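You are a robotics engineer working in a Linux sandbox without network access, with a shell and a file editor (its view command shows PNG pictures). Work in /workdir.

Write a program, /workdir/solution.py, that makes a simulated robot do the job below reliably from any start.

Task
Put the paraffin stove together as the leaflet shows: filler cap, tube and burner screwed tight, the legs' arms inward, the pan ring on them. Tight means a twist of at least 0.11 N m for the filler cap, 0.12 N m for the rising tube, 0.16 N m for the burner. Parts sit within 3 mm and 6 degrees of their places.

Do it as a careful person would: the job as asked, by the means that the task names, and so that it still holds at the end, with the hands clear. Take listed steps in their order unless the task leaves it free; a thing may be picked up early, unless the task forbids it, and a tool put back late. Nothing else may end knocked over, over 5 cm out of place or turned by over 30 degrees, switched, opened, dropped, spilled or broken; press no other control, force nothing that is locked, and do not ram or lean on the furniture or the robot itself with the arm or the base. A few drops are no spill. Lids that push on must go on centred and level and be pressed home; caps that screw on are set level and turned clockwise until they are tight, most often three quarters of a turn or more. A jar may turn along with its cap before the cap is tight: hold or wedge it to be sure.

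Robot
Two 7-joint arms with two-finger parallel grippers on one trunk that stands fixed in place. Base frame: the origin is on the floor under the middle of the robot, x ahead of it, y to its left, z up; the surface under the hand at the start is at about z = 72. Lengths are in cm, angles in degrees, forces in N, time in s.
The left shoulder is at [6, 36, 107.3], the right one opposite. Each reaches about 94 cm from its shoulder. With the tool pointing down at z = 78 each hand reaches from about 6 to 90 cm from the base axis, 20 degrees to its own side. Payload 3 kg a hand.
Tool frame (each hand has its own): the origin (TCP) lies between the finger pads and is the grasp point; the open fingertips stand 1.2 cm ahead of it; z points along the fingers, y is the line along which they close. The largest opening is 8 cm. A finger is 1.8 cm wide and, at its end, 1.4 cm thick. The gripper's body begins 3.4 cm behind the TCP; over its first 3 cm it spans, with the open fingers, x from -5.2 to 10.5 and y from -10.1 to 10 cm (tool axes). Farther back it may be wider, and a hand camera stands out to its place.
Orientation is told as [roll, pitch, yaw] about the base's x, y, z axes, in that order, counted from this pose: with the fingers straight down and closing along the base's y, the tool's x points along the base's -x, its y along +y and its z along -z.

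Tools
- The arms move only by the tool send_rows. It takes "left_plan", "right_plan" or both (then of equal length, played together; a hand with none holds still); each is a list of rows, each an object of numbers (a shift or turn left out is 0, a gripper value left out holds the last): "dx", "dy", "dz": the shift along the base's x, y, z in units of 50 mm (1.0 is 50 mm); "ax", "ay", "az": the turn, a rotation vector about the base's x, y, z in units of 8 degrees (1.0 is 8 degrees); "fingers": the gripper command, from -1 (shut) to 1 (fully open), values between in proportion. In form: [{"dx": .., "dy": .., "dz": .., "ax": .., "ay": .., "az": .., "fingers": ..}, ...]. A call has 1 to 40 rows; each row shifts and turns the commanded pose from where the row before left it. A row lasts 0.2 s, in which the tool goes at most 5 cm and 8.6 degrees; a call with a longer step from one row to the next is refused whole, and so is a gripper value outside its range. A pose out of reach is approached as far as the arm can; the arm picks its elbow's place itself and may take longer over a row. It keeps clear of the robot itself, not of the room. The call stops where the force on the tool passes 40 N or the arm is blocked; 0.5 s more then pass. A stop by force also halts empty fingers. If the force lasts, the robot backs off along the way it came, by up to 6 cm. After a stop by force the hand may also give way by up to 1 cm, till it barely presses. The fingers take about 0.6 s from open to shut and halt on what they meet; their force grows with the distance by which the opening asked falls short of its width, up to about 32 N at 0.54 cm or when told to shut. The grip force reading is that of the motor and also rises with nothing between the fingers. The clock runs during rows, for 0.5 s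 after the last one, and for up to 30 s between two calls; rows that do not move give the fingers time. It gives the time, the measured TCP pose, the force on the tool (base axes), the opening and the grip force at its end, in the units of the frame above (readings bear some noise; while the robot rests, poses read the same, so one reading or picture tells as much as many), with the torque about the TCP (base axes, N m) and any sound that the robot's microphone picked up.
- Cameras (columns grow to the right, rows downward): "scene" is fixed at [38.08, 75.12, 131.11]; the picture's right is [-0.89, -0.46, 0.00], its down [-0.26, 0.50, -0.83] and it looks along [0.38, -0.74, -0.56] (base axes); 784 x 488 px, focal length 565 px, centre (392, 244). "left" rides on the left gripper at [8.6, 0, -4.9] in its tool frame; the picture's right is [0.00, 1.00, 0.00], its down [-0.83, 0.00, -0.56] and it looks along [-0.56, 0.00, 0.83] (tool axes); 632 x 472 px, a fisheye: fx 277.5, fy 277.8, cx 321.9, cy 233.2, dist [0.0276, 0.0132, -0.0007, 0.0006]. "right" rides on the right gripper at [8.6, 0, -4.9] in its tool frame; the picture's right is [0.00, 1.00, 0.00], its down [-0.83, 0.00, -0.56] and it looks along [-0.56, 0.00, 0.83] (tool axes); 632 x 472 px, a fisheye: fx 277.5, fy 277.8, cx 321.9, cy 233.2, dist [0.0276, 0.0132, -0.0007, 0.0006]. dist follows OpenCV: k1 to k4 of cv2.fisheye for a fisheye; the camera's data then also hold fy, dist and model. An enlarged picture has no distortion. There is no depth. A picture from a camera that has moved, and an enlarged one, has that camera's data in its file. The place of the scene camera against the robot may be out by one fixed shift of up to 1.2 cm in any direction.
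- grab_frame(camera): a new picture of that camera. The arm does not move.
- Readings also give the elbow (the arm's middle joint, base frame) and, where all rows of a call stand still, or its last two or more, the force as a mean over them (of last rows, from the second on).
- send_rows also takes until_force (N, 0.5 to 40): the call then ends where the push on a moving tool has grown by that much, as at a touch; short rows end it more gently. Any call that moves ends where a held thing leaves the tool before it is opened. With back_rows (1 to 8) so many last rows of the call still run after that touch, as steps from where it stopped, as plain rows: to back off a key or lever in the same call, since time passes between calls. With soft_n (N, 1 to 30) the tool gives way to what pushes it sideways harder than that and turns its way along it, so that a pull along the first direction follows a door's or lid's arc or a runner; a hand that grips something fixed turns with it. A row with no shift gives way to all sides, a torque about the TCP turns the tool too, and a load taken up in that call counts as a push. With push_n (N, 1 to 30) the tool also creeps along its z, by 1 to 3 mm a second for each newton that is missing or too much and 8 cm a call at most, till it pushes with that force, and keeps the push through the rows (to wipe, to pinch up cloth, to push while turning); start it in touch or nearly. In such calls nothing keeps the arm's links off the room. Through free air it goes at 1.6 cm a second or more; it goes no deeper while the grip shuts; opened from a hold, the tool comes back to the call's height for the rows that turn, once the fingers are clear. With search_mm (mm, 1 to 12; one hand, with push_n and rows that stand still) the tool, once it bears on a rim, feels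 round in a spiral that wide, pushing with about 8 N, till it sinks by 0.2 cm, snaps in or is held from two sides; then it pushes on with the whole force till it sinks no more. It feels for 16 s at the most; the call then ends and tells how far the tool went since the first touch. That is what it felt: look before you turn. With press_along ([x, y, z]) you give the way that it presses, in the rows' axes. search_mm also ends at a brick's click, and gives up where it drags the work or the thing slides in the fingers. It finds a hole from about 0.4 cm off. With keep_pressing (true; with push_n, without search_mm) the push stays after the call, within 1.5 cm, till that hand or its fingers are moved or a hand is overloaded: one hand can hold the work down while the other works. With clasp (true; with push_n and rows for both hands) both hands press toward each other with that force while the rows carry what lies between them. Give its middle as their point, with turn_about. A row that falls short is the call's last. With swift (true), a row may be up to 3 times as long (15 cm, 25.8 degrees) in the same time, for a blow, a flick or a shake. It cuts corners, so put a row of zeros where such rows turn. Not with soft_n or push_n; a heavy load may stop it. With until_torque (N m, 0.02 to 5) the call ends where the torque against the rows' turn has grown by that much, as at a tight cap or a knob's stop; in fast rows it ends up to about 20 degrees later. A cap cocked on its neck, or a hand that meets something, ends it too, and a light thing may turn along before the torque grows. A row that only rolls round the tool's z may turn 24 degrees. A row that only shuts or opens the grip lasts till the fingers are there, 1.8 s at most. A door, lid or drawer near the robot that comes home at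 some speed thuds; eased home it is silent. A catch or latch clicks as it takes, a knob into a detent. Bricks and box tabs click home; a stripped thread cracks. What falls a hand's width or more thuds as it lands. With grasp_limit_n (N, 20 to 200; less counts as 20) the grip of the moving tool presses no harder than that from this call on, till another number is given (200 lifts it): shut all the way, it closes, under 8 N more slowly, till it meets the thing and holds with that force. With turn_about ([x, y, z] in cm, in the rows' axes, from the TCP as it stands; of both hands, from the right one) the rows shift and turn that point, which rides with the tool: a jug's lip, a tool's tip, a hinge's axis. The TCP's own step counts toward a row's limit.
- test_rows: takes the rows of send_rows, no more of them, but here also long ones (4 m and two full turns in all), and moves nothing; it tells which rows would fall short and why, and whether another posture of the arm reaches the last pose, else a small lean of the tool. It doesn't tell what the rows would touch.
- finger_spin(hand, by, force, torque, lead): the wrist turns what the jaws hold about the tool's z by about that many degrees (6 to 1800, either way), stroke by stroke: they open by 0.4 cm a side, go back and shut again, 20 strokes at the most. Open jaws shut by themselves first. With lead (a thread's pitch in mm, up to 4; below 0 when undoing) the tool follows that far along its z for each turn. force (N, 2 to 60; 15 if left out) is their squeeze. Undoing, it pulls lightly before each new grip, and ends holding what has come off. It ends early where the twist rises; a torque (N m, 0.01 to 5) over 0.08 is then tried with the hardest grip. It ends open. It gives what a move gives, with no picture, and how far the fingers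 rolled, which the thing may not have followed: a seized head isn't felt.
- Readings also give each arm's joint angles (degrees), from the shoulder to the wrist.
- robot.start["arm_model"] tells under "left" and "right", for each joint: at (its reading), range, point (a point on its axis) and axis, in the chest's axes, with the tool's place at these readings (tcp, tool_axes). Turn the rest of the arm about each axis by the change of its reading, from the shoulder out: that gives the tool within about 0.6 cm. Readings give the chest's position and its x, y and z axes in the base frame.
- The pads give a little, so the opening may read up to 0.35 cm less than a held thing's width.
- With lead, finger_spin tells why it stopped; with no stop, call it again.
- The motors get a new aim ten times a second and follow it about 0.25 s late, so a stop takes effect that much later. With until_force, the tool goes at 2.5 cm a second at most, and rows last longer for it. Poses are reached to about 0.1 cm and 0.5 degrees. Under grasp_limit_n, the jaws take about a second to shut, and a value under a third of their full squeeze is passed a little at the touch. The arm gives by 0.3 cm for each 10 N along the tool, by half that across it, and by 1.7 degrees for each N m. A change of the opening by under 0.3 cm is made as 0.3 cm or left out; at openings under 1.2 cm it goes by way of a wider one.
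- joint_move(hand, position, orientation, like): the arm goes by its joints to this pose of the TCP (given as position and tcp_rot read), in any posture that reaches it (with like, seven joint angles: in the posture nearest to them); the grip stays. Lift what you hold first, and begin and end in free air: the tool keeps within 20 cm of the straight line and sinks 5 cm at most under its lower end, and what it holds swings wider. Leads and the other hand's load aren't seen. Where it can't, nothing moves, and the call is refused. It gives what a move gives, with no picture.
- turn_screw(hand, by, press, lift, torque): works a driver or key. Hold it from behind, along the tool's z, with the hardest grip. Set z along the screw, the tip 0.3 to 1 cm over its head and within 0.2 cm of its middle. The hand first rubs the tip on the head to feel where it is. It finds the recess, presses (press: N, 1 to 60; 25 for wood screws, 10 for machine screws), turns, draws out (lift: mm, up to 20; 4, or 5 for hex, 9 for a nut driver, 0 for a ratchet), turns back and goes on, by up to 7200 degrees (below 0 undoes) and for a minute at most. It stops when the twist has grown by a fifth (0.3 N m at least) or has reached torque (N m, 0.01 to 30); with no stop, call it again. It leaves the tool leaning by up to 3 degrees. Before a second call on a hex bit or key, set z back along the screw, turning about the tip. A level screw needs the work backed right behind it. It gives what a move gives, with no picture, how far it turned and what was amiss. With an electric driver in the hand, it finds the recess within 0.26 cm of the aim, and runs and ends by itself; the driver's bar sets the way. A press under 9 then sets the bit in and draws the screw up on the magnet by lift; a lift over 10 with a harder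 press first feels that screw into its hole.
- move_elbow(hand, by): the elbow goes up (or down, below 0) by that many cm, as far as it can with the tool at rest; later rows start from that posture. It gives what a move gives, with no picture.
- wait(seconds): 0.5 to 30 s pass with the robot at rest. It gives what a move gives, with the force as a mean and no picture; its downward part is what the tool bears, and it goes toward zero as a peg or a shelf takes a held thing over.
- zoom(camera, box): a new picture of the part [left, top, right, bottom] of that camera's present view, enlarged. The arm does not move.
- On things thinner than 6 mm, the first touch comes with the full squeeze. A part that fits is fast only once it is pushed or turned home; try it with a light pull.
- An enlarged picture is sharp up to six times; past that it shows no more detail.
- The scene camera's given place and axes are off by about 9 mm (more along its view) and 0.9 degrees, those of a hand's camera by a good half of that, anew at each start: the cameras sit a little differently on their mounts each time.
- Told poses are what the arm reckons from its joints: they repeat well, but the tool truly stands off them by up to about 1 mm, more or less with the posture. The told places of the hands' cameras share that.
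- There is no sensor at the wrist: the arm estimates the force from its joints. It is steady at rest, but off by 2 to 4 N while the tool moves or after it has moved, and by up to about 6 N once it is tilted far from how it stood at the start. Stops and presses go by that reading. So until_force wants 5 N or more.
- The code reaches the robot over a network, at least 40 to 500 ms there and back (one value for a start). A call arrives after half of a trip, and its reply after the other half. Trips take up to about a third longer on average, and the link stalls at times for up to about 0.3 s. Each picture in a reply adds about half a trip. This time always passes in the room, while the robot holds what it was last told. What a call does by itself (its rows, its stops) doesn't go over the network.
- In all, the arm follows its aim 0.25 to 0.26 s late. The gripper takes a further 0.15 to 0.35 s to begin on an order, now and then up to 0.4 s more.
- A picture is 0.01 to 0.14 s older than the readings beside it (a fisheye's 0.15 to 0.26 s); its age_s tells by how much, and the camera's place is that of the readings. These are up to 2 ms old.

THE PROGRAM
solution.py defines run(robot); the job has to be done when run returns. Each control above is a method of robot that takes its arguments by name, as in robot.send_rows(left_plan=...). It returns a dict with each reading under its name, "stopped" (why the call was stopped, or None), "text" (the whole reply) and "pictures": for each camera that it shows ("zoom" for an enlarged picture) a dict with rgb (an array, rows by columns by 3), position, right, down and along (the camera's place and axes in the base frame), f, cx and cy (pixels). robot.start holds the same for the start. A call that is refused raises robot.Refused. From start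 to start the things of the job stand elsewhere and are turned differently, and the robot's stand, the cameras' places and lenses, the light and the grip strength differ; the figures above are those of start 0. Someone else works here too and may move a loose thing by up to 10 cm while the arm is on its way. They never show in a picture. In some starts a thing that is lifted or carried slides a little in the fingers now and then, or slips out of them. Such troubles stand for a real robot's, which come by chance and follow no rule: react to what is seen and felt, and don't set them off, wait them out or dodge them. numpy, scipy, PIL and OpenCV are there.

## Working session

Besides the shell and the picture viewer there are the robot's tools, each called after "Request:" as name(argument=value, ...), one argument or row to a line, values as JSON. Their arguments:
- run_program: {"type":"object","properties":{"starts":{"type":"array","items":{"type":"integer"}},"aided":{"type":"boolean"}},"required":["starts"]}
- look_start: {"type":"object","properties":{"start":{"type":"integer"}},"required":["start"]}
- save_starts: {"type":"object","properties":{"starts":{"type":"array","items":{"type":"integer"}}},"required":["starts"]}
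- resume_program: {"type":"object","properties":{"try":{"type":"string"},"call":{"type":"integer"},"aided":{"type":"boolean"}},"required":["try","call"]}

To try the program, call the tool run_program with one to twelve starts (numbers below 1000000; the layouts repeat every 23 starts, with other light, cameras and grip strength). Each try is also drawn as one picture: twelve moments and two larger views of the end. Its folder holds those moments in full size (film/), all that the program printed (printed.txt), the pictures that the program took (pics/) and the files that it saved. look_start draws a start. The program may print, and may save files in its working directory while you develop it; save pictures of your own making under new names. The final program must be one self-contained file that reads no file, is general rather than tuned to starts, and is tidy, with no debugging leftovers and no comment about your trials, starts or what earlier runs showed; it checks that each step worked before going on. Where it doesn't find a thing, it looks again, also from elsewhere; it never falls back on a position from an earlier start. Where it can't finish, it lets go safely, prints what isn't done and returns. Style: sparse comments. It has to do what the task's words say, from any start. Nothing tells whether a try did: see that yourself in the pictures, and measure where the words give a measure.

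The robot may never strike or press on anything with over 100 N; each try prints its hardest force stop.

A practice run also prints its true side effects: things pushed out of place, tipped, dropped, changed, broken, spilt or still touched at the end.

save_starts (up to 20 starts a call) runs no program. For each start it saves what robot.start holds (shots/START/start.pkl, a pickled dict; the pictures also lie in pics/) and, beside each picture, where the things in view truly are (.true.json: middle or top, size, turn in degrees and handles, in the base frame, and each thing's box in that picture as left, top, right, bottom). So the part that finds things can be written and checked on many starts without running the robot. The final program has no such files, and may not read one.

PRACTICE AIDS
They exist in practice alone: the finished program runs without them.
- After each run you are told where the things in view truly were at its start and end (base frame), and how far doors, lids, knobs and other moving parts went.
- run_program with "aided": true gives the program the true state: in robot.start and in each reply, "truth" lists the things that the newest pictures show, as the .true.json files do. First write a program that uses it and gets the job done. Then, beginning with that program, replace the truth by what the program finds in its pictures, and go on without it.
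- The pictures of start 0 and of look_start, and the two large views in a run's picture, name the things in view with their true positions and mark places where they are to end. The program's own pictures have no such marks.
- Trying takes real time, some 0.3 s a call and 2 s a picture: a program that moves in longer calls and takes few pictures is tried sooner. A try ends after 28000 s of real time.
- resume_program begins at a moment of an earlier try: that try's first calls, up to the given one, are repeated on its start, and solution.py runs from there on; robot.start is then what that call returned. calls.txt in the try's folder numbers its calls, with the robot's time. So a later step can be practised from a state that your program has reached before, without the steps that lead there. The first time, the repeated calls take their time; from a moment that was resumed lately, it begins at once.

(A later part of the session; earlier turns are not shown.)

```bash
cd /workdir/dev; cat mk.sh; sh mk.sh; wc -l ../solution.py; awk 'length>120' p*.py; ls; ls old | tail -5; diff <(cat old/v61/p*.py) <(cat p*.py) && echo same
```

```text
cd /workdir/dev; cat p0_head.py p1_vision.py p2_models.py p3_arm.py p4_find.py p5_plan.py p6_bench.py p7_hands.py p8_job.py p9_run.py "$@" > ../solution.py; python3 -c "exec(open('/workdir/solution.py').read())"
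2038 ../solution.py
ba.py
ck.py
dbg.py
devtools.py
dims_f.py
dims_l.py
dims_p.py
dims_p2.py
dims_t.py
e1.py
e10.py
e11.py
e12.py
e13.py
e14.py
e15.py
e16.py
e17.py
e18.py
e19.py
e2.py
e20.py
e21.py
e22.py
e23.py
e24.py
e25.py
e26.py
e27.py
e28.py
e29.py
e3.py
e30.py
e31.py
e32.py
e4.py
e5.py
e6.py
e7.py
e8.py
e9.py
ed.py
lay.py
lib0.py
m1.png
m2.png
m3.png
mk.sh
mock.py
mont.py
off.py
old
p0_head.py
p1_vision.py
p2_models.py
p3_arm.py
p4_find.py
p5_plan.py
p6_bench.py
p7_hands.py
p8_job.py
p9_run.py
rp.py
sim.py
t1.py
t10.py
t11.py
t12.py
t13.py
t14.py
t15.py
t16.py
t17.py
t18.py
t19.py
t2.py
t20.py
t21.py
t22.py
t23.py
t3.py
t30.py
t31.py
t32.py
t33.py
t34.py
t35.py
t36.py
t37.py
t38.py
t39.py
t4.py
t40.py
t41.py
t42.py
t43.py
t5.py
t6.py
t7.py
t8.py
t9.py
tri.py
v57
v58
v59
v60
v61
same
```

Request:
run_program(
  starts=[260,261,262,263,264,265],
)

```text
start 260: the program ran to its end; ended at 1065 s after 745 calls; force stops 0; side effects: none; picture: runs/095_start260/film.png
truly, at the start (base frame, cm): stove tank middle [72.4, 8.8, 76.0], turned -27.0 degrees; stove leg middle [71.4, -7.9, 80.8], turned -78.0 degrees; stove leg middle [76.8, -6.7, 80.8], turned -78.0 degrees; stove leg middle [82.2, -5.6, 80.8], turned -78.0 degrees; pan ring middle [72.1, -25.9, 72.4], turned 118.0 degrees; spirit cup middle [69.2, 30.6, 72.6], turned 67.0 degrees; inner burner cap middle [58.9, 22.1, 72.6], turned 179.0 degrees; outer burner cap middle [81.1, 43.7, 72.9], turned -12.0 degrees; filler cap middle [72.4, 40.5, 72.7], turned 168.0 degrees; rising tube middle [76.5, 27.4, 73.1], turned 82.0 degrees; burner middle [63.3, 39.7, 74.0], turned -34.0 degrees; leg holder middle [77.3, -8.1, 73.8], turned -78.0 degrees
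truly, at the end (base frame, cm): stove tank middle [63.6, 2.9, 76.0], turned -123.0 degrees; stove leg middle [67.9, 1.0, 82.0], turned -33.0 degrees; stove leg middle [63.3, 9.5, 82.0], turned 87.0 degrees; stove leg middle [58.3, 1.3, 82.0], turned -152.0 degrees; pan ring middle [63.3, 4.2, 89.6], turned 147.0 degrees; spirit cup middle [63.3, 3.9, 83.0], turned 22.0 degrees; inner burner cap middle [63.3, 3.9, 86.6], turned 164.0 degrees; outer burner cap middle [63.2, 3.8, 86.8], turned -42.0 degrees; filler cap middle [59.6, 6.2, 79.9], turned 43.0 degrees; rising tube middle [63.2, 3.9, 81.4], turned 22.0 degrees; burner middle [63.2, 3.9, 84.7], turned -110.0 degrees; sheave middle [61.5, -56.5, 72.8], turned -90.0 degrees
The stove is assembled.

start 261: the program ran to its end; ended at 1262 s after 767 calls; force stops 0; side effects: none; picture: runs/095_start261/film.png
truly, at the start (base frame, cm): stove tank middle [76.7, 5.7, 76.0], turned -112.0 degrees; stove leg middle [73.5, -8.1, 80.8], turned -89.0 degrees; stove leg middle [79.0, -7.9, 80.8], turned -89.0 degrees; stove leg middle [84.5, -7.8, 80.8], turned -89.0 degrees; pan ring middle [65.9, -24.6, 72.4], turned 57.0 degrees; spirit cup middle [61.6, -3.1, 72.6], turned -62.0 degrees; inner burner cap middle [78.5, 24.3, 72.6], turned -53.0 degrees; outer burner cap middle [62.0, 39.1, 72.9], turned -30.0 degrees; filler cap middle [78.8, 18.6, 72.7], turned 19.0 degrees; rising tube middle [81.8, 44.1, 73.1], turned -54.0 degrees; burner middle [61.6, 16.1, 74.0], turned -98.0 degrees; leg holder middle [79.3, -9.4, 73.8], turned -89.0 degrees
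truly, at the end (base frame, cm): stove tank middle [68.8, 4.2, 76.0], turned 150.0 degrees; stove leg middle [67.0, -0.3, 82.0], turned -120.0 degrees; stove leg middle [66.9, 9.4, 82.0], turned 120.0 degrees; stove leg middle [75.5, 4.7, 82.0], turned 0.0 degrees; pan ring middle [69.9, 4.6, 89.6], turned 73.0 degrees; spirit cup middle [69.9, 4.5, 83.0], turned -72.0 degrees; inner burner cap middle [69.8, 4.6, 86.6], turned -67.0 degrees; outer burner cap middle [69.9, 4.7, 86.8], turned -60.0 degrees; filler cap middle [72.0, 8.3, 79.9], turned 1.0 degrees; rising tube middle [69.8, 4.6, 81.4], turned 25.0 degrees; burner middle [69.8, 4.6, 84.7], turned -149.0 degrees; sheave middle [61.5, -61.5, 72.8], turned -90.0 degrees
The stove is assembled.

start 262: the program ran to its end; ended at 1330 s after 779 calls; force stops 0; side effects: none; picture: runs/095_start262/film.png
truly, at the start (base frame, cm): stove tank middle [78.5, -1.6, 76.0], turned 35.0 degrees; stove leg middle [68.8, -22.5, 80.8], turned -69.0 degrees; stove leg middle [74.0, -20.5, 80.8], turned -69.0 degrees; stove leg middle [79.2, -18.6, 80.8], turned -69.0 degrees; pan ring middle [76.1, -42.0, 72.4], turned 62.0 degrees; spirit cup middle [66.5, 19.4, 72.6], turned -21.0 degrees; inner burner cap middle [74.0, 29.6, 72.6], turned -99.0 degrees; outer burner cap middle [63.6, 7.2, 72.9], turned -101.0 degrees; filler cap middle [63.1, -1.0, 72.7], turned -153.0 degrees; rising tube middle [63.1, 27.5, 73.1], turned 10.0 degrees; burner middle [83.7, 16.7, 74.0], turned 178.0 degrees; sheave middle [66.5, -71.5, 72.8], turned -90.0 degrees
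truly, at the end (base frame, cm): stove tank middle [69.8, -1.7, 76.0], turned -86.0 degrees; stove leg middle [66.7, -6.3, 82.0], turned -116.0 degrees; stove leg middle [74.5, -0.5, 82.0], turned 4.0 degrees; stove leg middle [65.7, 3.3, 82.0], turned 124.0 degrees; pan ring middle [68.9, -1.2, 89.6], turned 92.0 degrees; spirit cup middle [69.0, -1.2, 83.0], turned -90.0 degrees; inner burner cap middle [69.0, -1.1, 86.6], turned -143.0 degrees; outer burner cap middle [68.9, -1.2, 86.8], turned -131.0 degrees; filler cap middle [64.7, -1.4, 79.9], turned 67.0 degrees; rising tube middle [68.9, -1.1, 81.4], turned 74.0 degrees; burner middle [68.9, -1.1, 84.7], turned 74.0 degrees
The stove is assembled.

start 263: the program ran to its end; ended at 1102 s after 737 calls; force stops 0; side effects: none; picture: runs/095_start263/film.png
truly, at the start (base frame, cm): stove tank middle [65.6, 0.9, 76.0], turned -82.0 degrees; stove leg middle [66.9, -16.4, 80.8], turned -98.0 degrees; stove leg middle [72.3, -17.2, 80.8], turned -98.0 degrees; stove leg middle [77.8, -18.0, 80.8], turned -98.0 degrees; pan ring middle [77.7, -34.7, 72.4], turned -21.0 degrees; spirit cup middle [88.3, 8.1, 72.6], turned 86.0 degrees; inner burner cap middle [62.3, 28.9, 72.6], turned -72.0 degrees; outer burner cap middle [88.2, 23.5, 72.9], turned 176.0 degrees; filler cap middle [68.2, 17.8, 72.7], turned -77.0 degrees; rising tube middle [79.5, -2.0, 73.1], turned 129.0 degrees; burner middle [79.5, 19.5, 74.0], turned -9.0 degrees; leg holder middle [72.4, -18.6, 73.8], turned -98.0 degrees
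truly, at the end (base frame, cm): stove tank middle [62.6, -0.2, 76.0], turned 152.0 degrees; stove leg middle [61.0, -4.7, 82.0], turned -118.0 degrees; stove leg middle [69.0, 0.6, 82.0], turned 2.0 degrees; stove leg middle [60.8, 5.0, 82.0], turned 122.0 degrees; pan ring middle [63.6, 0.1, 89.6], turned 10.0 degrees; spirit cup middle [63.5, 0.2, 83.0], turned 111.0 degrees; outer burner cap middle [63.6, 0.2, 86.8], turned 161.0 degrees; filler cap middle [65.6, 4.0, 79.9], turned -158.0 degrees; rising tube middle [63.6, 0.2, 81.4], turned 14.0 degrees; burner middle [63.6, 0.2, 84.7], turned -76.0 degrees
Trouble: there is no way to fit the rising tube from here
The stove is assembled.

start 264: the program ran to its end; ended at 1075 s after 747 calls; force stops 0; side effects: none; picture: runs/095_start264/film.png
truly, at the start (base frame, cm): stove tank middle [84.7, 7.6, 76.0], turned -77.0 degrees; stove leg middle [58.8, -4.3, 80.8], turned -86.0 degrees; stove leg middle [64.2, -3.9, 80.8], turned -86.0 degrees; stove leg middle [69.7, -3.5, 80.8], turned -86.0 degrees; pan ring middle [76.4, -28.1, 72.4], turned -39.0 degrees; spirit cup middle [62.9, 36.2, 72.6], turned 117.0 degrees; inner burner cap middle [61.4, 28.9, 72.6], turned -5.0 degrees; outer burner cap middle [76.0, 25.4, 72.9], turned -95.0 degrees; filler cap middle [64.9, 19.9, 72.7], turned -107.0 degrees; rising tube middle [81.3, 39.9, 73.1], turned 152.0 degrees; burner middle [69.5, 13.0, 74.0], turned -162.0 degrees; leg holder middle [64.6, -5.4, 73.8], turned -86.0 degrees
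truly, at the end (base frame, cm): stove tank middle [66.5, 16.0, 76.0], turned 178.0 degrees; stove leg middle [66.9, 11.2, 82.0], turned -92.0 degrees; stove leg middle [72.1, 19.5, 82.0], turned 28.0 degrees; stove leg middle [62.4, 19.6, 82.0], turned 148.0 degrees; pan ring middle [67.1, 16.8, 89.6], turned 37.0 degrees; spirit cup middle [67.1, 16.9, 83.0], turned 63.0 degrees; inner burner cap middle [67.2, 16.9, 86.6], turned 10.0 degrees; outer burner cap middle [67.1, 16.9, 86.8], turned -20.0 degrees; filler cap middle [67.3, 21.1, 79.9], turned 148.0 degrees; rising tube middle [67.2, 16.8, 81.4], turned 100.0 degrees; burner middle [67.2, 16.8, 84.7], turned 137.0 degrees; sheave middle [61.5, -56.5, 72.8], turned -90.0 degrees
Trouble: there is no way to fit the burner from here
The stove is assembled.

start 265: the program ran to its end; ended at 1121 s after 738 calls; force stops 0; side effects: none; picture: runs/095_start265/film.png
truly, at the start (base frame, cm): stove tank middle [73.6, -6.6, 76.0], turned -158.0 degrees; stove leg middle [70.9, -23.2, 80.8], turned -75.0 degrees; stove leg middle [76.3, -21.8, 80.8], turned -75.0 degrees; stove leg middle [81.6, -20.4, 80.8], turned -75.0 degrees; pan ring middle [83.9, -43.3, 72.4], turned -98.0 degrees; spirit cup middle [77.6, 6.8, 72.6], turned 169.0 degrees; inner burner cap middle [57.7, 17.8, 72.6], turned -94.0 degrees; outer burner cap middle [77.7, 21.1, 72.9], turned 163.0 degrees; filler cap middle [59.5, 27.3, 72.7], turned 68.0 degrees; rising tube middle [83.8, 16.6, 73.1], turned 61.0 degrees; burner middle [78.2, 29.2, 74.0], turned -16.0 degrees; sheave middle [61.5, -71.5, 72.8], turned -90.0 degrees; sheave middle [61.5, -81.5, 72.8], turned -90.0 degrees; middle plate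 middle [72.0, -74.3, 73.6], turned -90.0 degrees; plate rest middle [77.0, -75.4, 72.7], turned -90.0 degrees; front cheek middle [82.0, -76.3, 73.6], turned -90.0 degrees
truly, at the end (base frame, cm): stove tank middle [63.3, 0.3, 76.0], turned 52.0 degrees; stove leg middle [63.0, -6.3, 82.0], turned -98.0 degrees; stove leg middle [68.6, 1.4, 82.0], turned 22.0 degrees; stove leg middle [59.2, 2.7, 82.0], turned 142.0 degrees; pan ring middle [63.5, -0.6, 89.6], turned -52.0 degrees; spirit cup middle [63.5, -0.7, 83.0], turned 133.0 degrees; inner burner cap middle [63.6, -0.7, 86.6], turned -109.0 degrees; outer burner cap middle [63.6, -0.7, 86.8], turned 134.0 degrees; filler cap middle [67.0, -3.4, 79.9], turned -92.0 degrees; rising tube middle [63.6, -0.7, 81.4], turned 120.0 degrees; burner middle [63.6, -0.7, 84.7], turned -75.0 degrees
The stove is assembled.
```

View /workdir/runs/095_start263/film.png

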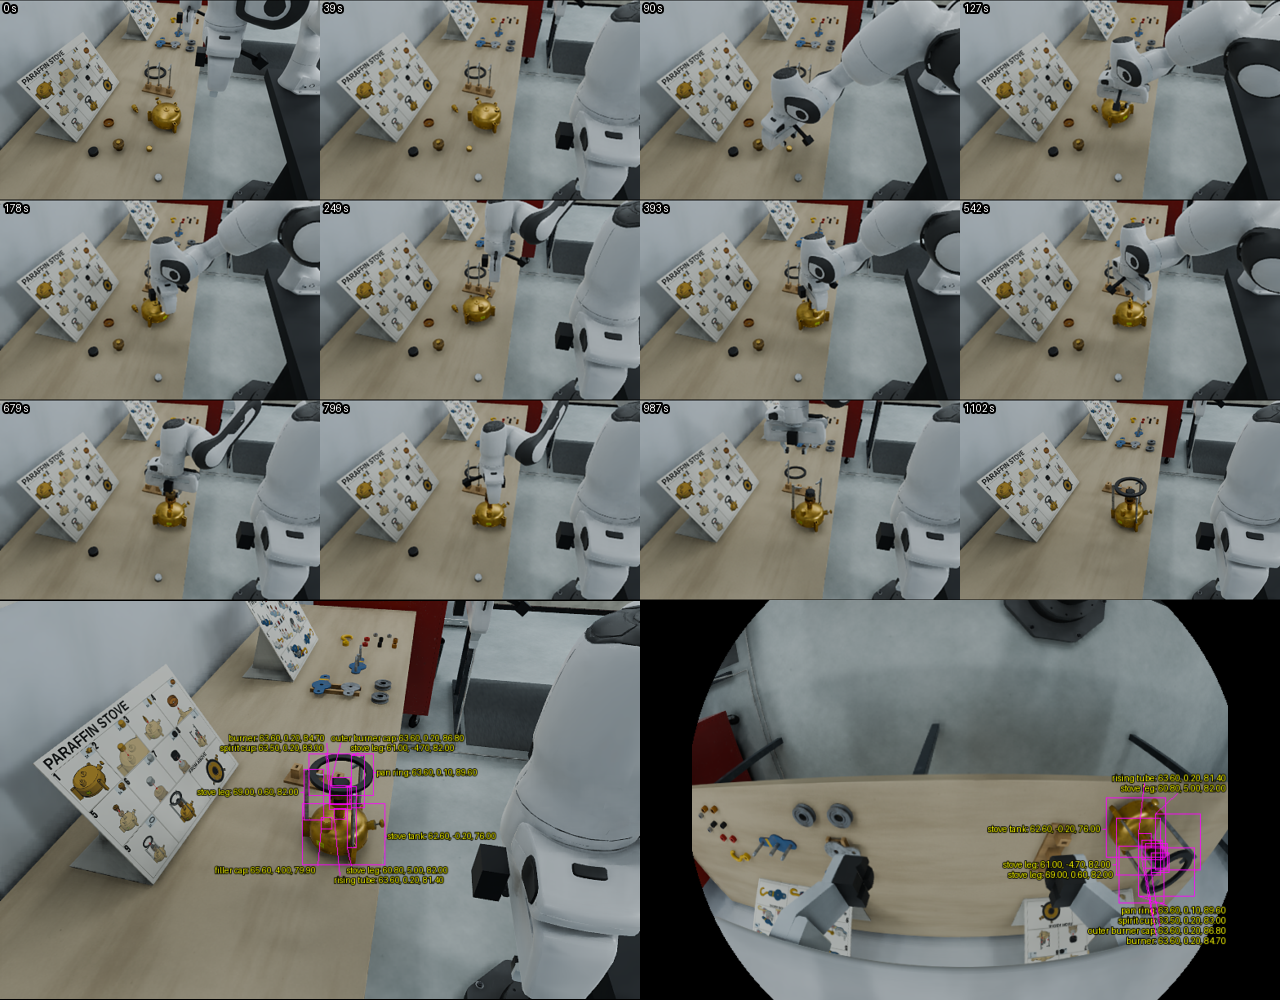

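Request:
run_program(
  starts=[266,267,268,269,270,271],
)

```text
start 266: the program ran to its end; ended at 468 s after 295 calls; force stops 0; side effects: none; picture: runs/096_start266/film.png
truly, at the start (base frame, cm): stove tank middle [81.1, 17.9, 76.0], turned -14.0 degrees; stove leg middle [72.5, -7.3, 80.8], turned -116.0 degrees; stove leg middle [77.4, -9.6, 80.8], turned -116.0 degrees; stove leg middle [82.4, -12.0, 80.8], turned -116.0 degrees; pan ring middle [86.5, -34.8, 72.4], turned -111.0 degrees; spirit cup middle [63.0, 7.6, 72.6], turned -56.0 degrees; inner burner cap middle [81.3, 32.6, 72.6], turned -154.0 degrees; outer burner cap middle [75.7, 34.8, 72.9], turned -148.0 degrees; filler cap middle [72.8, -22.0, 72.7], turned -56.0 degrees; rising tube middle [57.6, 16.2, 73.1], turned -158.0 degrees; burner middle [82.9, 40.9, 74.0], turned 81.0 degrees; leg holder middle [77.0, -11.1, 73.8], turned -116.0 degrees
truly, at the end (base frame, cm): stove tank middle [68.9, 10.3, 76.0], turned -25.0 degrees; stove leg middle [72.5, -7.3, 80.8], turned -116.0 degrees; stove leg middle [77.4, -9.6, 80.8], turned -116.0 degrees; stove leg middle [82.4, -12.0, 80.8], turned -116.0 degrees; pan ring middle [86.5, -34.8, 72.4], turned -111.0 degrees; spirit cup middle [59.1, -6.0, 72.6], turned -71.0 degrees; inner burner cap middle [81.3, 32.6, 72.6], turned -154.0 degrees; outer burner cap middle [75.7, 34.8, 72.9], turned -148.0 degrees; filler cap middle [66.1, 5.9, 79.9], turned -38.0 degrees; rising tube middle [67.9, 9.8, 81.9], turned 132.0 degrees; burner middle [82.9, 40.9, 74.0], turned 81.0 degrees; leg holder middle [77.0, -11.1, 73.8], turned -116.0 degrees
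Trouble: the left hand fell short
Trouble: the left hand fell short
Trouble: the left hand fell short
Trouble: the left hand fell short
Trouble: the left hand fell short
Trouble: the left hand fell short
Trouble: the left hand fell short
Trouble: the left hand fell short
Trouble: the left hand fell short
Trouble: the left hand fell short
Trouble: the left hand fell short
Trouble: the left hand fell short
Trouble: the left hand fell short
Trouble: the left hand fell short
Trouble: the left hand fell short
Trouble: the left hand fell short
Trouble: the left hand fell short
Not done: rising tube, spirit cup, burner, inner cap, outer cap, first leg, second leg, third leg, pan ring

start 267: the program ran to its end; ended at 1057 s after 759 calls; force stops 0; side effects: none; picture: runs/096_start267/film.png
truly, at the start (base frame, cm): stove tank middle [79.9, 11.9, 76.0], turned -12.0 degrees; stove leg middle [68.1, -10.6, 80.8], turned -80.0 degrees; stove leg middle [73.5, -9.6, 80.8], turned -80.0 degrees; stove leg middle [78.9, -8.6, 80.8], turned -80.0 degrees; pan ring middle [83.3, -25.4, 72.4], turned 16.0 degrees; spirit cup middle [64.9, 18.4, 72.6], turned -122.0 degrees; inner burner cap middle [82.3, 26.0, 72.6], turned 142.0 degrees; outer burner cap middle [72.9, 34.7, 72.9], turned 55.0 degrees; filler cap middle [72.5, 29.0, 72.7], turned -105.0 degrees; rising tube middle [69.0, -0.9, 73.1], turned 0.0 degrees; burner middle [89.9, 26.3, 74.0], turned -45.0 degrees; leg holder middle [74.0, -11.0, 73.8], turned -80.0 degrees
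truly, at the end (base frame, cm): stove tank middle [75.5, 10.3, 76.0], turned -106.0 degrees; stove leg middle [70.8, 7.5, 82.0], turned -136.0 degrees; stove leg middle [73.4, 16.4, 82.0], turned 104.0 degrees; stove leg middle [80.2, 9.6, 82.0], turned -16.0 degrees; pan ring middle [74.9, 11.2, 89.6], turned 46.0 degrees; spirit cup middle [75.0, 11.2, 83.0], turned 115.0 degrees; inner burner cap middle [74.9, 11.2, 86.6], turned 127.0 degrees; outer burner cap middle [74.9, 11.2, 86.8], turned 36.0 degrees; filler cap middle [70.8, 12.4, 79.9], turned 160.0 degrees; rising tube middle [74.9, 11.2, 81.4], turned 20.0 degrees; burner middle [74.9, 11.2, 84.7], turned -180.0 degrees
Trouble: there is no way to fit the rising tube from here
Trouble: stopped in row 2 (left hand): the held thing left the tool; the commanded pose is now the measured one
Trouble: the burner slipped out of the fingers
Trouble: the inner cap didn't go home
Trouble: the second leg didn't go home
The stove is assembled.

start 268: the program ran to its end; ended at 1027 s after 726 calls; force stops 0; side effects: none; picture: runs/096_start268/film.png
truly, at the start (base frame, cm): stove tank middle [74.6, -0.1, 76.0], turned 95.0 degrees; stove leg middle [68.6, -14.3, 80.8], turned -81.0 degrees; stove leg middle [74.0, -13.4, 80.8], turned -81.0 degrees; stove leg middle [79.5, -12.5, 80.8], turned -81.0 degrees; pan ring middle [85.4, -27.6, 72.4], turned 5.0 degrees; spirit cup middle [67.7, 34.6, 72.6], turned 141.0 degrees; inner burner cap middle [80.7, 11.5, 72.6], turned -128.0 degrees; outer burner cap middle [73.2, 19.9, 72.9], turned 55.0 degrees; filler cap middle [60.7, 21.8, 72.7], turned -97.0 degrees; rising tube middle [62.3, 7.0, 73.1], turned -157.0 degrees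; burner middle [62.9, -4.2, 74.0], turned 176.0 degrees; leg holder middle [74.5, -14.8, 73.8], turned -81.0 degrees
truly, at the end (base frame, cm): stove tank middle [65.0, 8.1, 76.0], turned 23.0 degrees; stove leg middle [61.5, 2.6, 82.0], turned -127.0 degrees; stove leg middle [70.3, 6.6, 82.0], turned -7.0 degrees; stove leg middle [62.7, 12.4, 82.0], turned 113.0 degrees; pan ring middle [64.8, 7.1, 89.6], turned 21.0 degrees; spirit cup middle [64.7, 7.1, 83.0], turned 80.0 degrees; inner burner cap middle [64.8, 7.1, 86.6], turned -54.0 degrees; outer burner cap middle [64.8, 7.0, 86.8], turned 39.0 degrees; filler cap middle [66.4, 3.1, 79.9], turned -174.0 degrees; rising tube middle [64.8, 7.1, 81.4], turned 111.0 degrees; burner middle [64.8, 7.1, 84.7], turned 91.0 degrees
Trouble: the filler cap slipped out of the fingers
Trouble: the fingers met something beside the inner cap
The stove is assembled.

start 269: the program ran to its end; ended at 593 s after 459 calls; force stops 0; side effects: none; picture: runs/096_start269/film.png
truly, at the start (base frame, cm): stove tank middle [77.1, -0.6, 76.0], turned 36.0 degrees; stove leg middle [67.7, -15.5, 80.8], turned -90.0 degrees; stove leg middle [73.2, -15.5, 80.8], turned -90.0 degrees; stove leg middle [78.7, -15.5, 80.8], turned -90.0 degrees; pan ring middle [70.7, -34.2, 72.4], turned 161.0 degrees; spirit cup middle [81.5, 25.8, 72.6], turned -169.0 degrees; inner burner cap middle [69.0, 21.4, 72.6], turned -41.0 degrees; outer burner cap middle [63.8, 14.3, 72.9], turned -97.0 degrees; filler cap middle [58.1, 14.4, 72.7], turned -90.0 degrees; rising tube middle [77.4, 43.1, 73.1], turned -146.0 degrees; burner middle [86.8, 36.1, 74.0], turned -60.0 degrees; leg holder middle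 [73.5, -17.0, 73.8], turned -90.0 degrees
truly, at the end (base frame, cm): stove tank middle [66.4, 3.9, 76.0], turned -15.0 degrees; stove leg middle [67.7, -15.5, 80.8], turned -90.0 degrees; stove leg middle [73.2, -15.5, 80.8], turned -90.0 degrees; stove leg middle [78.7, -15.5, 80.8], turned -90.0 degrees; pan ring middle [70.7, -34.2, 72.4], turned 161.0 degrees; spirit cup middle [65.5, 3.2, 83.0], turned 161.0 degrees; inner burner cap middle [69.0, 21.4, 72.6], turned -41.0 degrees; outer burner cap middle [63.8, 14.3, 72.9], turned -97.0 degrees; filler cap middle [64.4, -0.9, 79.9], turned -111.0 degrees; rising tube middle [65.5, 3.2, 81.4], turned 122.0 degrees; burner middle [95.0, 37.2, 74.0], turned -60.0 degrees
Trouble: there is no way to fit the burner from here
Trouble: there is no way to fit the burner from here
Trouble: there is no way to fit the burner from here
Trouble: there is no way to fit the burner from here
Trouble: there is no way to fit the burner from here
Trouble: there is no way to fit the burner from here
Trouble: there is no way to fit the burner from here
Trouble: there is no way to fit the burner from here
Trouble: there is no way to fit the burner from here
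Trouble: there is no way to fit the burner from here
Trouble: there is no way to fit the burner from here
Trouble: there is no way to fit the burner from here
Trouble: there is no way to fit the burner from here
Trouble: there is no way to fit the burner from here
Trouble: there is no way to fit the burner from here
Trouble: there is no way to fit the burner from here
Not done: burner, inner cap, outer cap, first leg, second leg, third leg, pan ring

start 270: the program ran to its end; ended at 1173 s after 765 calls; force stops 0; side effects: none; picture: runs/096_start270/film.png
truly, at the start (base frame, cm): stove tank middle [70.3, -2.1, 76.0], turned 2.0 degrees; stove leg middle [78.7, -14.8, 80.8], turned -94.0 degrees; stove leg middle [84.2, -15.3, 80.8], turned -94.0 degrees; stove leg middle [89.6, -15.7, 80.8], turned -94.0 degrees; pan ring middle [69.0, -34.4, 72.4], turned -113.0 degrees; spirit cup middle [87.0, 41.5, 72.6], turned 72.0 degrees; inner burner cap middle [76.4, 21.6, 72.6], turned 120.0 degrees; outer burner cap middle [81.7, 14.9, 72.9], turned -125.0 degrees; filler cap middle [82.0, 22.8, 72.7], turned -171.0 degrees; rising tube middle [72.5, 14.4, 73.1], turned 135.0 degrees; burner middle [63.2, 15.1, 74.0], turned 41.0 degrees
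truly, at the end (base frame, cm): stove tank middle [71.3, -2.8, 76.0], turned -94.0 degrees; stove leg middle [67.5, -6.7, 82.0], turned -124.0 degrees; stove leg middle [75.9, -2.3, 82.0], turned -4.0 degrees; stove leg middle [68.1, 2.9, 82.0], turned 115.0 degrees; pan ring middle [70.4, -2.1, 89.6], turned -83.0 degrees; spirit cup middle [70.5, -2.1, 83.0], turned 18.0 degrees; inner burner cap middle [70.5, -2.1, 86.6], turned 105.0 degrees; outer burner cap middle [70.5, -2.2, 86.8], turned -140.0 degrees; filler cap middle [66.2, -1.8, 79.9], turned 63.0 degrees; rising tube middle [70.5, -2.1, 81.4], turned 56.0 degrees; burner middle [70.5, -2.1, 84.7], turned -20.0 degrees
Trouble: the right hand fell short
Trouble: the right hand fell short
Trouble: the right hand fell short
Trouble: the right hand fell short
Trouble: the right hand fell short
Trouble: the right hand fell short
Trouble: the right hand fell short
The stove is assembled.

start 271: the program ran to its end; ended at 1252 s after 771 calls; force stops 0; side effects: none; picture: runs/096_start271/film.png
truly, at the start (base frame, cm): stove tank middle [77.8, -1.0, 76.0], turned 77.0 degrees; stove leg middle [72.4, -16.5, 80.8], turned -86.0 degrees; stove leg middle [77.9, -16.1, 80.8], turned -86.0 degrees; stove leg middle [83.4, -15.7, 80.8], turned -86.0 degrees; pan ring middle [79.5, -32.3, 72.4], turned -89.0 degrees; spirit cup middle [67.8, 25.1, 72.6], turned -85.0 degrees; inner burner cap middle [60.9, -1.1, 72.6], turned 115.0 degrees; outer burner cap middle [63.9, 12.7, 72.9], turned -99.0 degrees; filler cap middle [87.4, 29.7, 72.7], turned -72.0 degrees; rising tube middle [81.6, 14.3, 73.1], turned 18.0 degrees; burner middle [77.6, 26.1, 74.0], turned -37.0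 degrees; leg holder middle [78.3, -17.5, 73.8], turned -86.0 degrees
truly, at the end (base frame, cm): stove tank middle [71.6, 3.0, 76.0], turned 33.0 degrees; stove leg middle [68.9, -2.9, 82.0], turned -117.0 degrees; stove leg middle [68.5, 6.5, 82.0], turned 123.0 degrees; stove leg middle [76.9, 2.2, 82.0], turned 3.0 degrees; pan ring middle [71.3, 1.8, 89.6], turned -59.0 degrees; spirit cup middle [71.4, 1.9, 83.0], turned -129.0 degrees; inner burner cap middle [71.5, 2.0, 86.6], turned 116.0 degrees; outer burner cap middle [71.5, 2.0, 86.8], turned -84.0 degrees; filler cap middle [73.8, -1.6, 79.9], turned -161.0 degrees; rising tube middle [71.5, 2.0, 81.4], turned 80.0 degrees; burner middle [71.5, 2.0, 84.7], turned -112.0 degrees
Trouble: stopped in row 5 (left hand): the held thing left the tool; the commanded pose is now the measured one
Trouble: the spirit cup slipped out of the fingers
Trouble: the inner cap didn't go home
The stove is assembled.
```

```bash
cd /workdir/dev; wc -l p*.py; cat p0_head.py p3_arm.py
```

```text
    83 p0_head.py
   252 p1_vision.py
    71 p2_models.py
   175 p3_arm.py
   213 p4_find.py
   159 p5_plan.py
   341 p6_bench.py
   400 p7_hands.py
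   319 p8_job.py
    25 p9_run.py
  2038 total
"""Assembles the paraffin stove in the order of its leaflet. Lengths in cm, angles in degrees."""
import collections
import copy
import functools
import itertools

import cv2
import numpy as np
from scipy import ndimage
from scipy.spatial import cKDTree
from scipy.spatial.transform import Rotation

EX, EY, EZ = np.eye(3)
DOWN = np.diag([-1.0, 1.0, -1.0])
TABLE = 72.0


def rot(vector):
    return Rotation.from_rotvec(np.asarray(vector, float), degrees=True).as_matrix()


def rotvec(R):
    return Rotation.from_matrix(R[..., :3, :3]).as_rotvec(degrees=True)


def pose(p=(0, 0, 0), R=np.eye(3)):
    T = np.eye(4)
    T[:3, :3], T[:3, 3] = R, p
    return T


def flat(x, y, z, yaw=0.0):
    return pose((x, y, z), rot(EZ * yaw))


def apply(T, P):
    return np.asarray(P, float) @ T[:3, :3].T + T[:3, 3]


def shifted(T, d):
    return pose(T[:3, 3] + d, T[:3, :3])


def nudged(T, twist):
    return pose(T[:3, 3] + twist[:3], rot(twist[3:]) @ T[:3, :3])


inv, norm = np.linalg.inv, np.linalg.norm


def unit(v):
    return v / np.maximum(norm(v, axis=-1, keepdims=True), 1e-12)


def heading(v):
    return np.degrees(np.arctan2(v[1], v[0]))


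def angle(a, b):
    return np.degrees(np.arccos(np.clip(unit(a) @ unit(b), -1, 1)))


def turned(T, pivot, vector):
    return pose(pivot, rot(vector)) @ shifted(T, -pivot)


def swung(T, pivot, point, seen):
    """T turned about a pivot, so that one of its points moves toward where it was seen."""
    return turned(T, pivot, unit(np.cross(point - pivot, seen - pivot)) * angle(point - pivot, seen - pivot))


def first(items):
    return items[0]


def second(items):
    return items[1]


def wrap(a, period=360.0):
    return (a + period / 2) % period - period / 2


# ---------------------------------------------------------------- one arm

SHOULDERS = {"left": np.array([6.0, 36.0, 107.3]), "right": np.array([6.0, -36.0, 107.3])}
ROLL_RANGE = {"left": (-195.0, 105.0), "right": (-105.0, 195.0)}
FULL_REACH, STRAIGHT_ELBOW = 71.9, 26.8


def wrist(side, p, z):
    """Distance from the shoulder to the wrist, and the way from the tool's axis to the wrist."""
    to_shoulder = SHOULDERS[side] - (p - 20.7 * z)
    way = unit(to_shoulder - (to_shoulder @ z) * z)
    return norm(to_shoulder - 8.8 * way), way


def roll_of(side, T):
    """The last joint's angle, roughly, counted anticlockwise from above."""
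    z, way = T[:3, 2], wrist(side, T[:3, 3], T[:3, 2])[1]
    middle = np.mean(ROLL_RANGE[side])
    return middle + wrap(np.degrees(np.arctan2(-np.cross(way, T[:3, 0]) @ z, way @ T[:3, 0])) - middle)


def with_roll(side, p, z, roll):
    x = rot(-z * roll) @ wrist(side, p, z)[1]
    return pose(p, np.column_stack([x, np.cross(z, x), z]))


class Arm:
    def __init__(self, robot, side, readings):
        self.robot, self.side, self.readings = robot, side, readings
        self.aim = self.T
        picture = self.call("grab_frame", camera=side)["pictures"][side]
        self.mount = inv(self.T) @ pose(picture["position"], Rotation.from_matrix(
            np.column_stack([picture["right"], picture["down"], picture["along"]])).as_matrix())
        self.lens = View(picture, np.eye(4))

    def reading(self, name):
        return np.array(self.readings[f"{self.side}_{name}"], float)

    @property
    def T(self):
        turn = Rotation.from_euler("xyz", self.reading("tcp_rot"), degrees=True).as_matrix()
        return pose(self.reading("position"), turn @ DOWN)

    @property
    def opening(self):
        return float(self.reading("opening"))

    @property
    def squeeze(self):
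        return float(self.reading("grasp_force"))

    def call(self, name, **arguments):
        reply = getattr(self.robot, name)(**arguments)
        self.readings.update(reply)
        return reply

    def rows(self, poses, opening=None):
        rows, last = [], self.aim
        for T in poses:
            step = np.r_[(T[:3, 3] - last[:3, 3]) / 5, rotvec(T[:3, :3] @ last[:3, :3].T) / 8]
            rows.append(dict(zip(("dx", "dy", "dz", "ax", "ay", "az"), map(float, step))))
            last = T
        if opening is not None:
            rows[0]["fingers"] = float(np.clip(opening / 4 - 1, -1, 1))
        return rows

    def follow(self, poses, opening=None, **options):
        """Sends the tool through the poses; returns why it stopped early, if it did."""
        for i in range(0, len(poses), 40):
            part = poses[i:i + 40]
            stopped = self.call("send_rows", **{f"{self.side}_plan": self.rows(part, opening)}, **options)["stopped"]
            off = inv(part[-1]) @ self.T
            self.aim = self.T if stopped or norm(off[:3, 3]) > 0.16 or norm(rotvec(off)) > 0.9 else part[-1]
            if stopped or (i + 40 < len(poses) and (norm(off[:3, 3]) > 0.8 or norm(rotvec(off)) > 1)):
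                return stopped or f"the {self.side} hand fell short"
        return None

    def between(self, A, B, step=4.0, turn=7.5):
        """Poses from A to B on a straight line, the last joint keeping within its range."""
        rolls = roll_of(self.side, A), roll_of(self.side, B)

        def rolling(s):
            T = A + s * (B - A)
            return with_roll(self.side, T[:3, 3], unit(T[:3, 2]), rolls[0] + s * (rolls[1] - rolls[0]))

        def straight(s):
            return nudged(A, s * np.r_[B[:3, 3] - A[:3, 3], rotvec(B[:3, :3] @ A[:3, :3].T)])

        at = straight if abs(rolls[1] - rolls[0]) < 60 else rolling
        count = max(1, int(np.ceil(norm(B[:3, 3] - A[:3, 3]) / step)))
        while True:
            poses = [at(s) for s in np.linspace(0, 1, count + 1)]
            widest = max(norm(rotvec(P[:3, :3] @ Q[:3, :3].T)) for P, Q in zip(poses, poses[1:]))
            if widest <= turn:
                return poses[1:]
            count = max(count + 1, int(count * widest / turn))

    def go(self, *targets, opening=None, step=4.0, turn=7.5, **options):
        poses = []
        for T in targets:
            poses += self.between(poses[-1] if poses else self.aim, T, step, turn)
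        return self.follow(poses, opening, **options)

    def settle(self, target):
        """Takes out the last fraction of a millimetre that the joints' friction leaves."""
        for _ in range(3):
            miss = np.r_[target[:3, 3] - self.T[:3, 3], rotvec(target[:3, :3] @ self.T[:3, :3].T)]
            if norm(miss[:3] * (1, 1, 0.5)) < 0.03 and norm(miss[3:]) < 0.3 or norm(miss) > 3:
                break
            self.follow([nudged(self.aim, 0.8 * miss)])

    def restore_elbow(self):
        """Rows can't bend back an elbow that has gone past straight; its joints can, with the tool staying put."""
        angles = self.reading("joint angles")
        past = STRAIGHT_ELBOW - angles[3]
        if past > 5:
            self.call("joint_move", hand=self.side, position=self.reading("position").tolist(),
                      orientation=self.reading("tcp_rot").tolist(),
                      like=(angles + past * np.array([0, -1.1, 0, 2, 0, -0.9, 0])).tolist())
            self.aim = self.T

    def can_reach(self, *targets):
        poses = [self.aim]
        for T in targets:
            poses += self.between(poses[-1], T, 25, 60)
        return "fall short" not in self.robot.test_rows(**{f"{self.side}_plan": self.rows(poses[1:41])})["text"]

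    def grip(self, opening, **options):
        self.follow([self.aim], opening, **options)

    def frame(self):
        return View(self.call("grab_frame", camera=self.side)["pictures"][self.side], self.T @ self.mount)

    def look(self, point, radius):
        """An enlarged picture of a ball around a point in the base frame."""
        camera = self.T @ self.mount
        q = apply(inv(camera), point)
        u, v = self.lens.project(q) + 0.5
        half = float(np.clip(self.lens.f[0] * np.arcsin(min(radius / norm(q), 0.8)), 53, 200))
        u, v = float(np.clip(u, half, 632 - half)), float(np.clip(v, half, 472 - half))
        reply = self.call("zoom", camera=self.side, box=[u - half, v - half, u + half, v + half])
        return View(reply["pictures"]["zoom"], camera)

    def blockers(self):
        return apply(self.T, finger_faces(self.opening))

    def calibrate(self):
        """Finds the camera's true seat on the hand from its view of the open finger pads."""
        T, half = self.T, self.opening / 2
        self.mount = pose(-pad_shift(View(self.frame().picture, self.mount), half)) @ self.mount
        views = [self.look(apply(T, (0, side * (half + 0.5), 0.2)), 1.9) for side in (1, -1)]
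        pads, doubt = pad_edges(self.opening), (1, 1, 1, 1.5, 1.5, 1.5)
        found, score = fit(pads, fit(pads, T, views, doubt, search=0.3)[0], views, doubt)
        if score > 0.7:
            self.mount = inv(found) @ T @ self.mount
        return score


def pad_shift(view, half):
    """Where the dark pads seem to be in the tool's frame, to a millimetre or so."""
    along, across = (-0.4, 0, 0.4, 0.8), (-0.6, 0, 0.6)
    dark = [(0.865, y, z) for y in (0.45, 0.83) for z in along] + [(x, y, -0.584) for x in across for y in (0.2, 0.68)]
    light = ([(0.865, 1.1, z) for z in along] + [(x, 0.96, -0.6) for x in across]
             + [(0.85, y, 1.28) for y in (0.3, 0.7)] + [(-1.1, y, -0.584) for y in (0.2, 0.6)])
    P = np.array([(x, side * (half + y), z) for x, y, z in dark + light for side in (1, -1)])
    sign = np.repeat([-1 / len(dark)] * len(dark) + [1 / len(light)] * len(light), 2)
    level = 0.45 * np.median(view.smooth[100:400, 100:530])
    best = np.zeros(3)
    for ticks in (np.arange(-2.1, 2.11, 0.14), np.arange(-0.2, 0.21, 0.04)):
        shifts = best + np.array(list(itertools.product(ticks, repeat=3)))
        grey = view.sample(view.project(shifts[:, None] + P)).mean(-1)
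        best = shifts[(np.tanh(2.5 * (grey / level - 1)) @ sign).argmax()]
    return best
```

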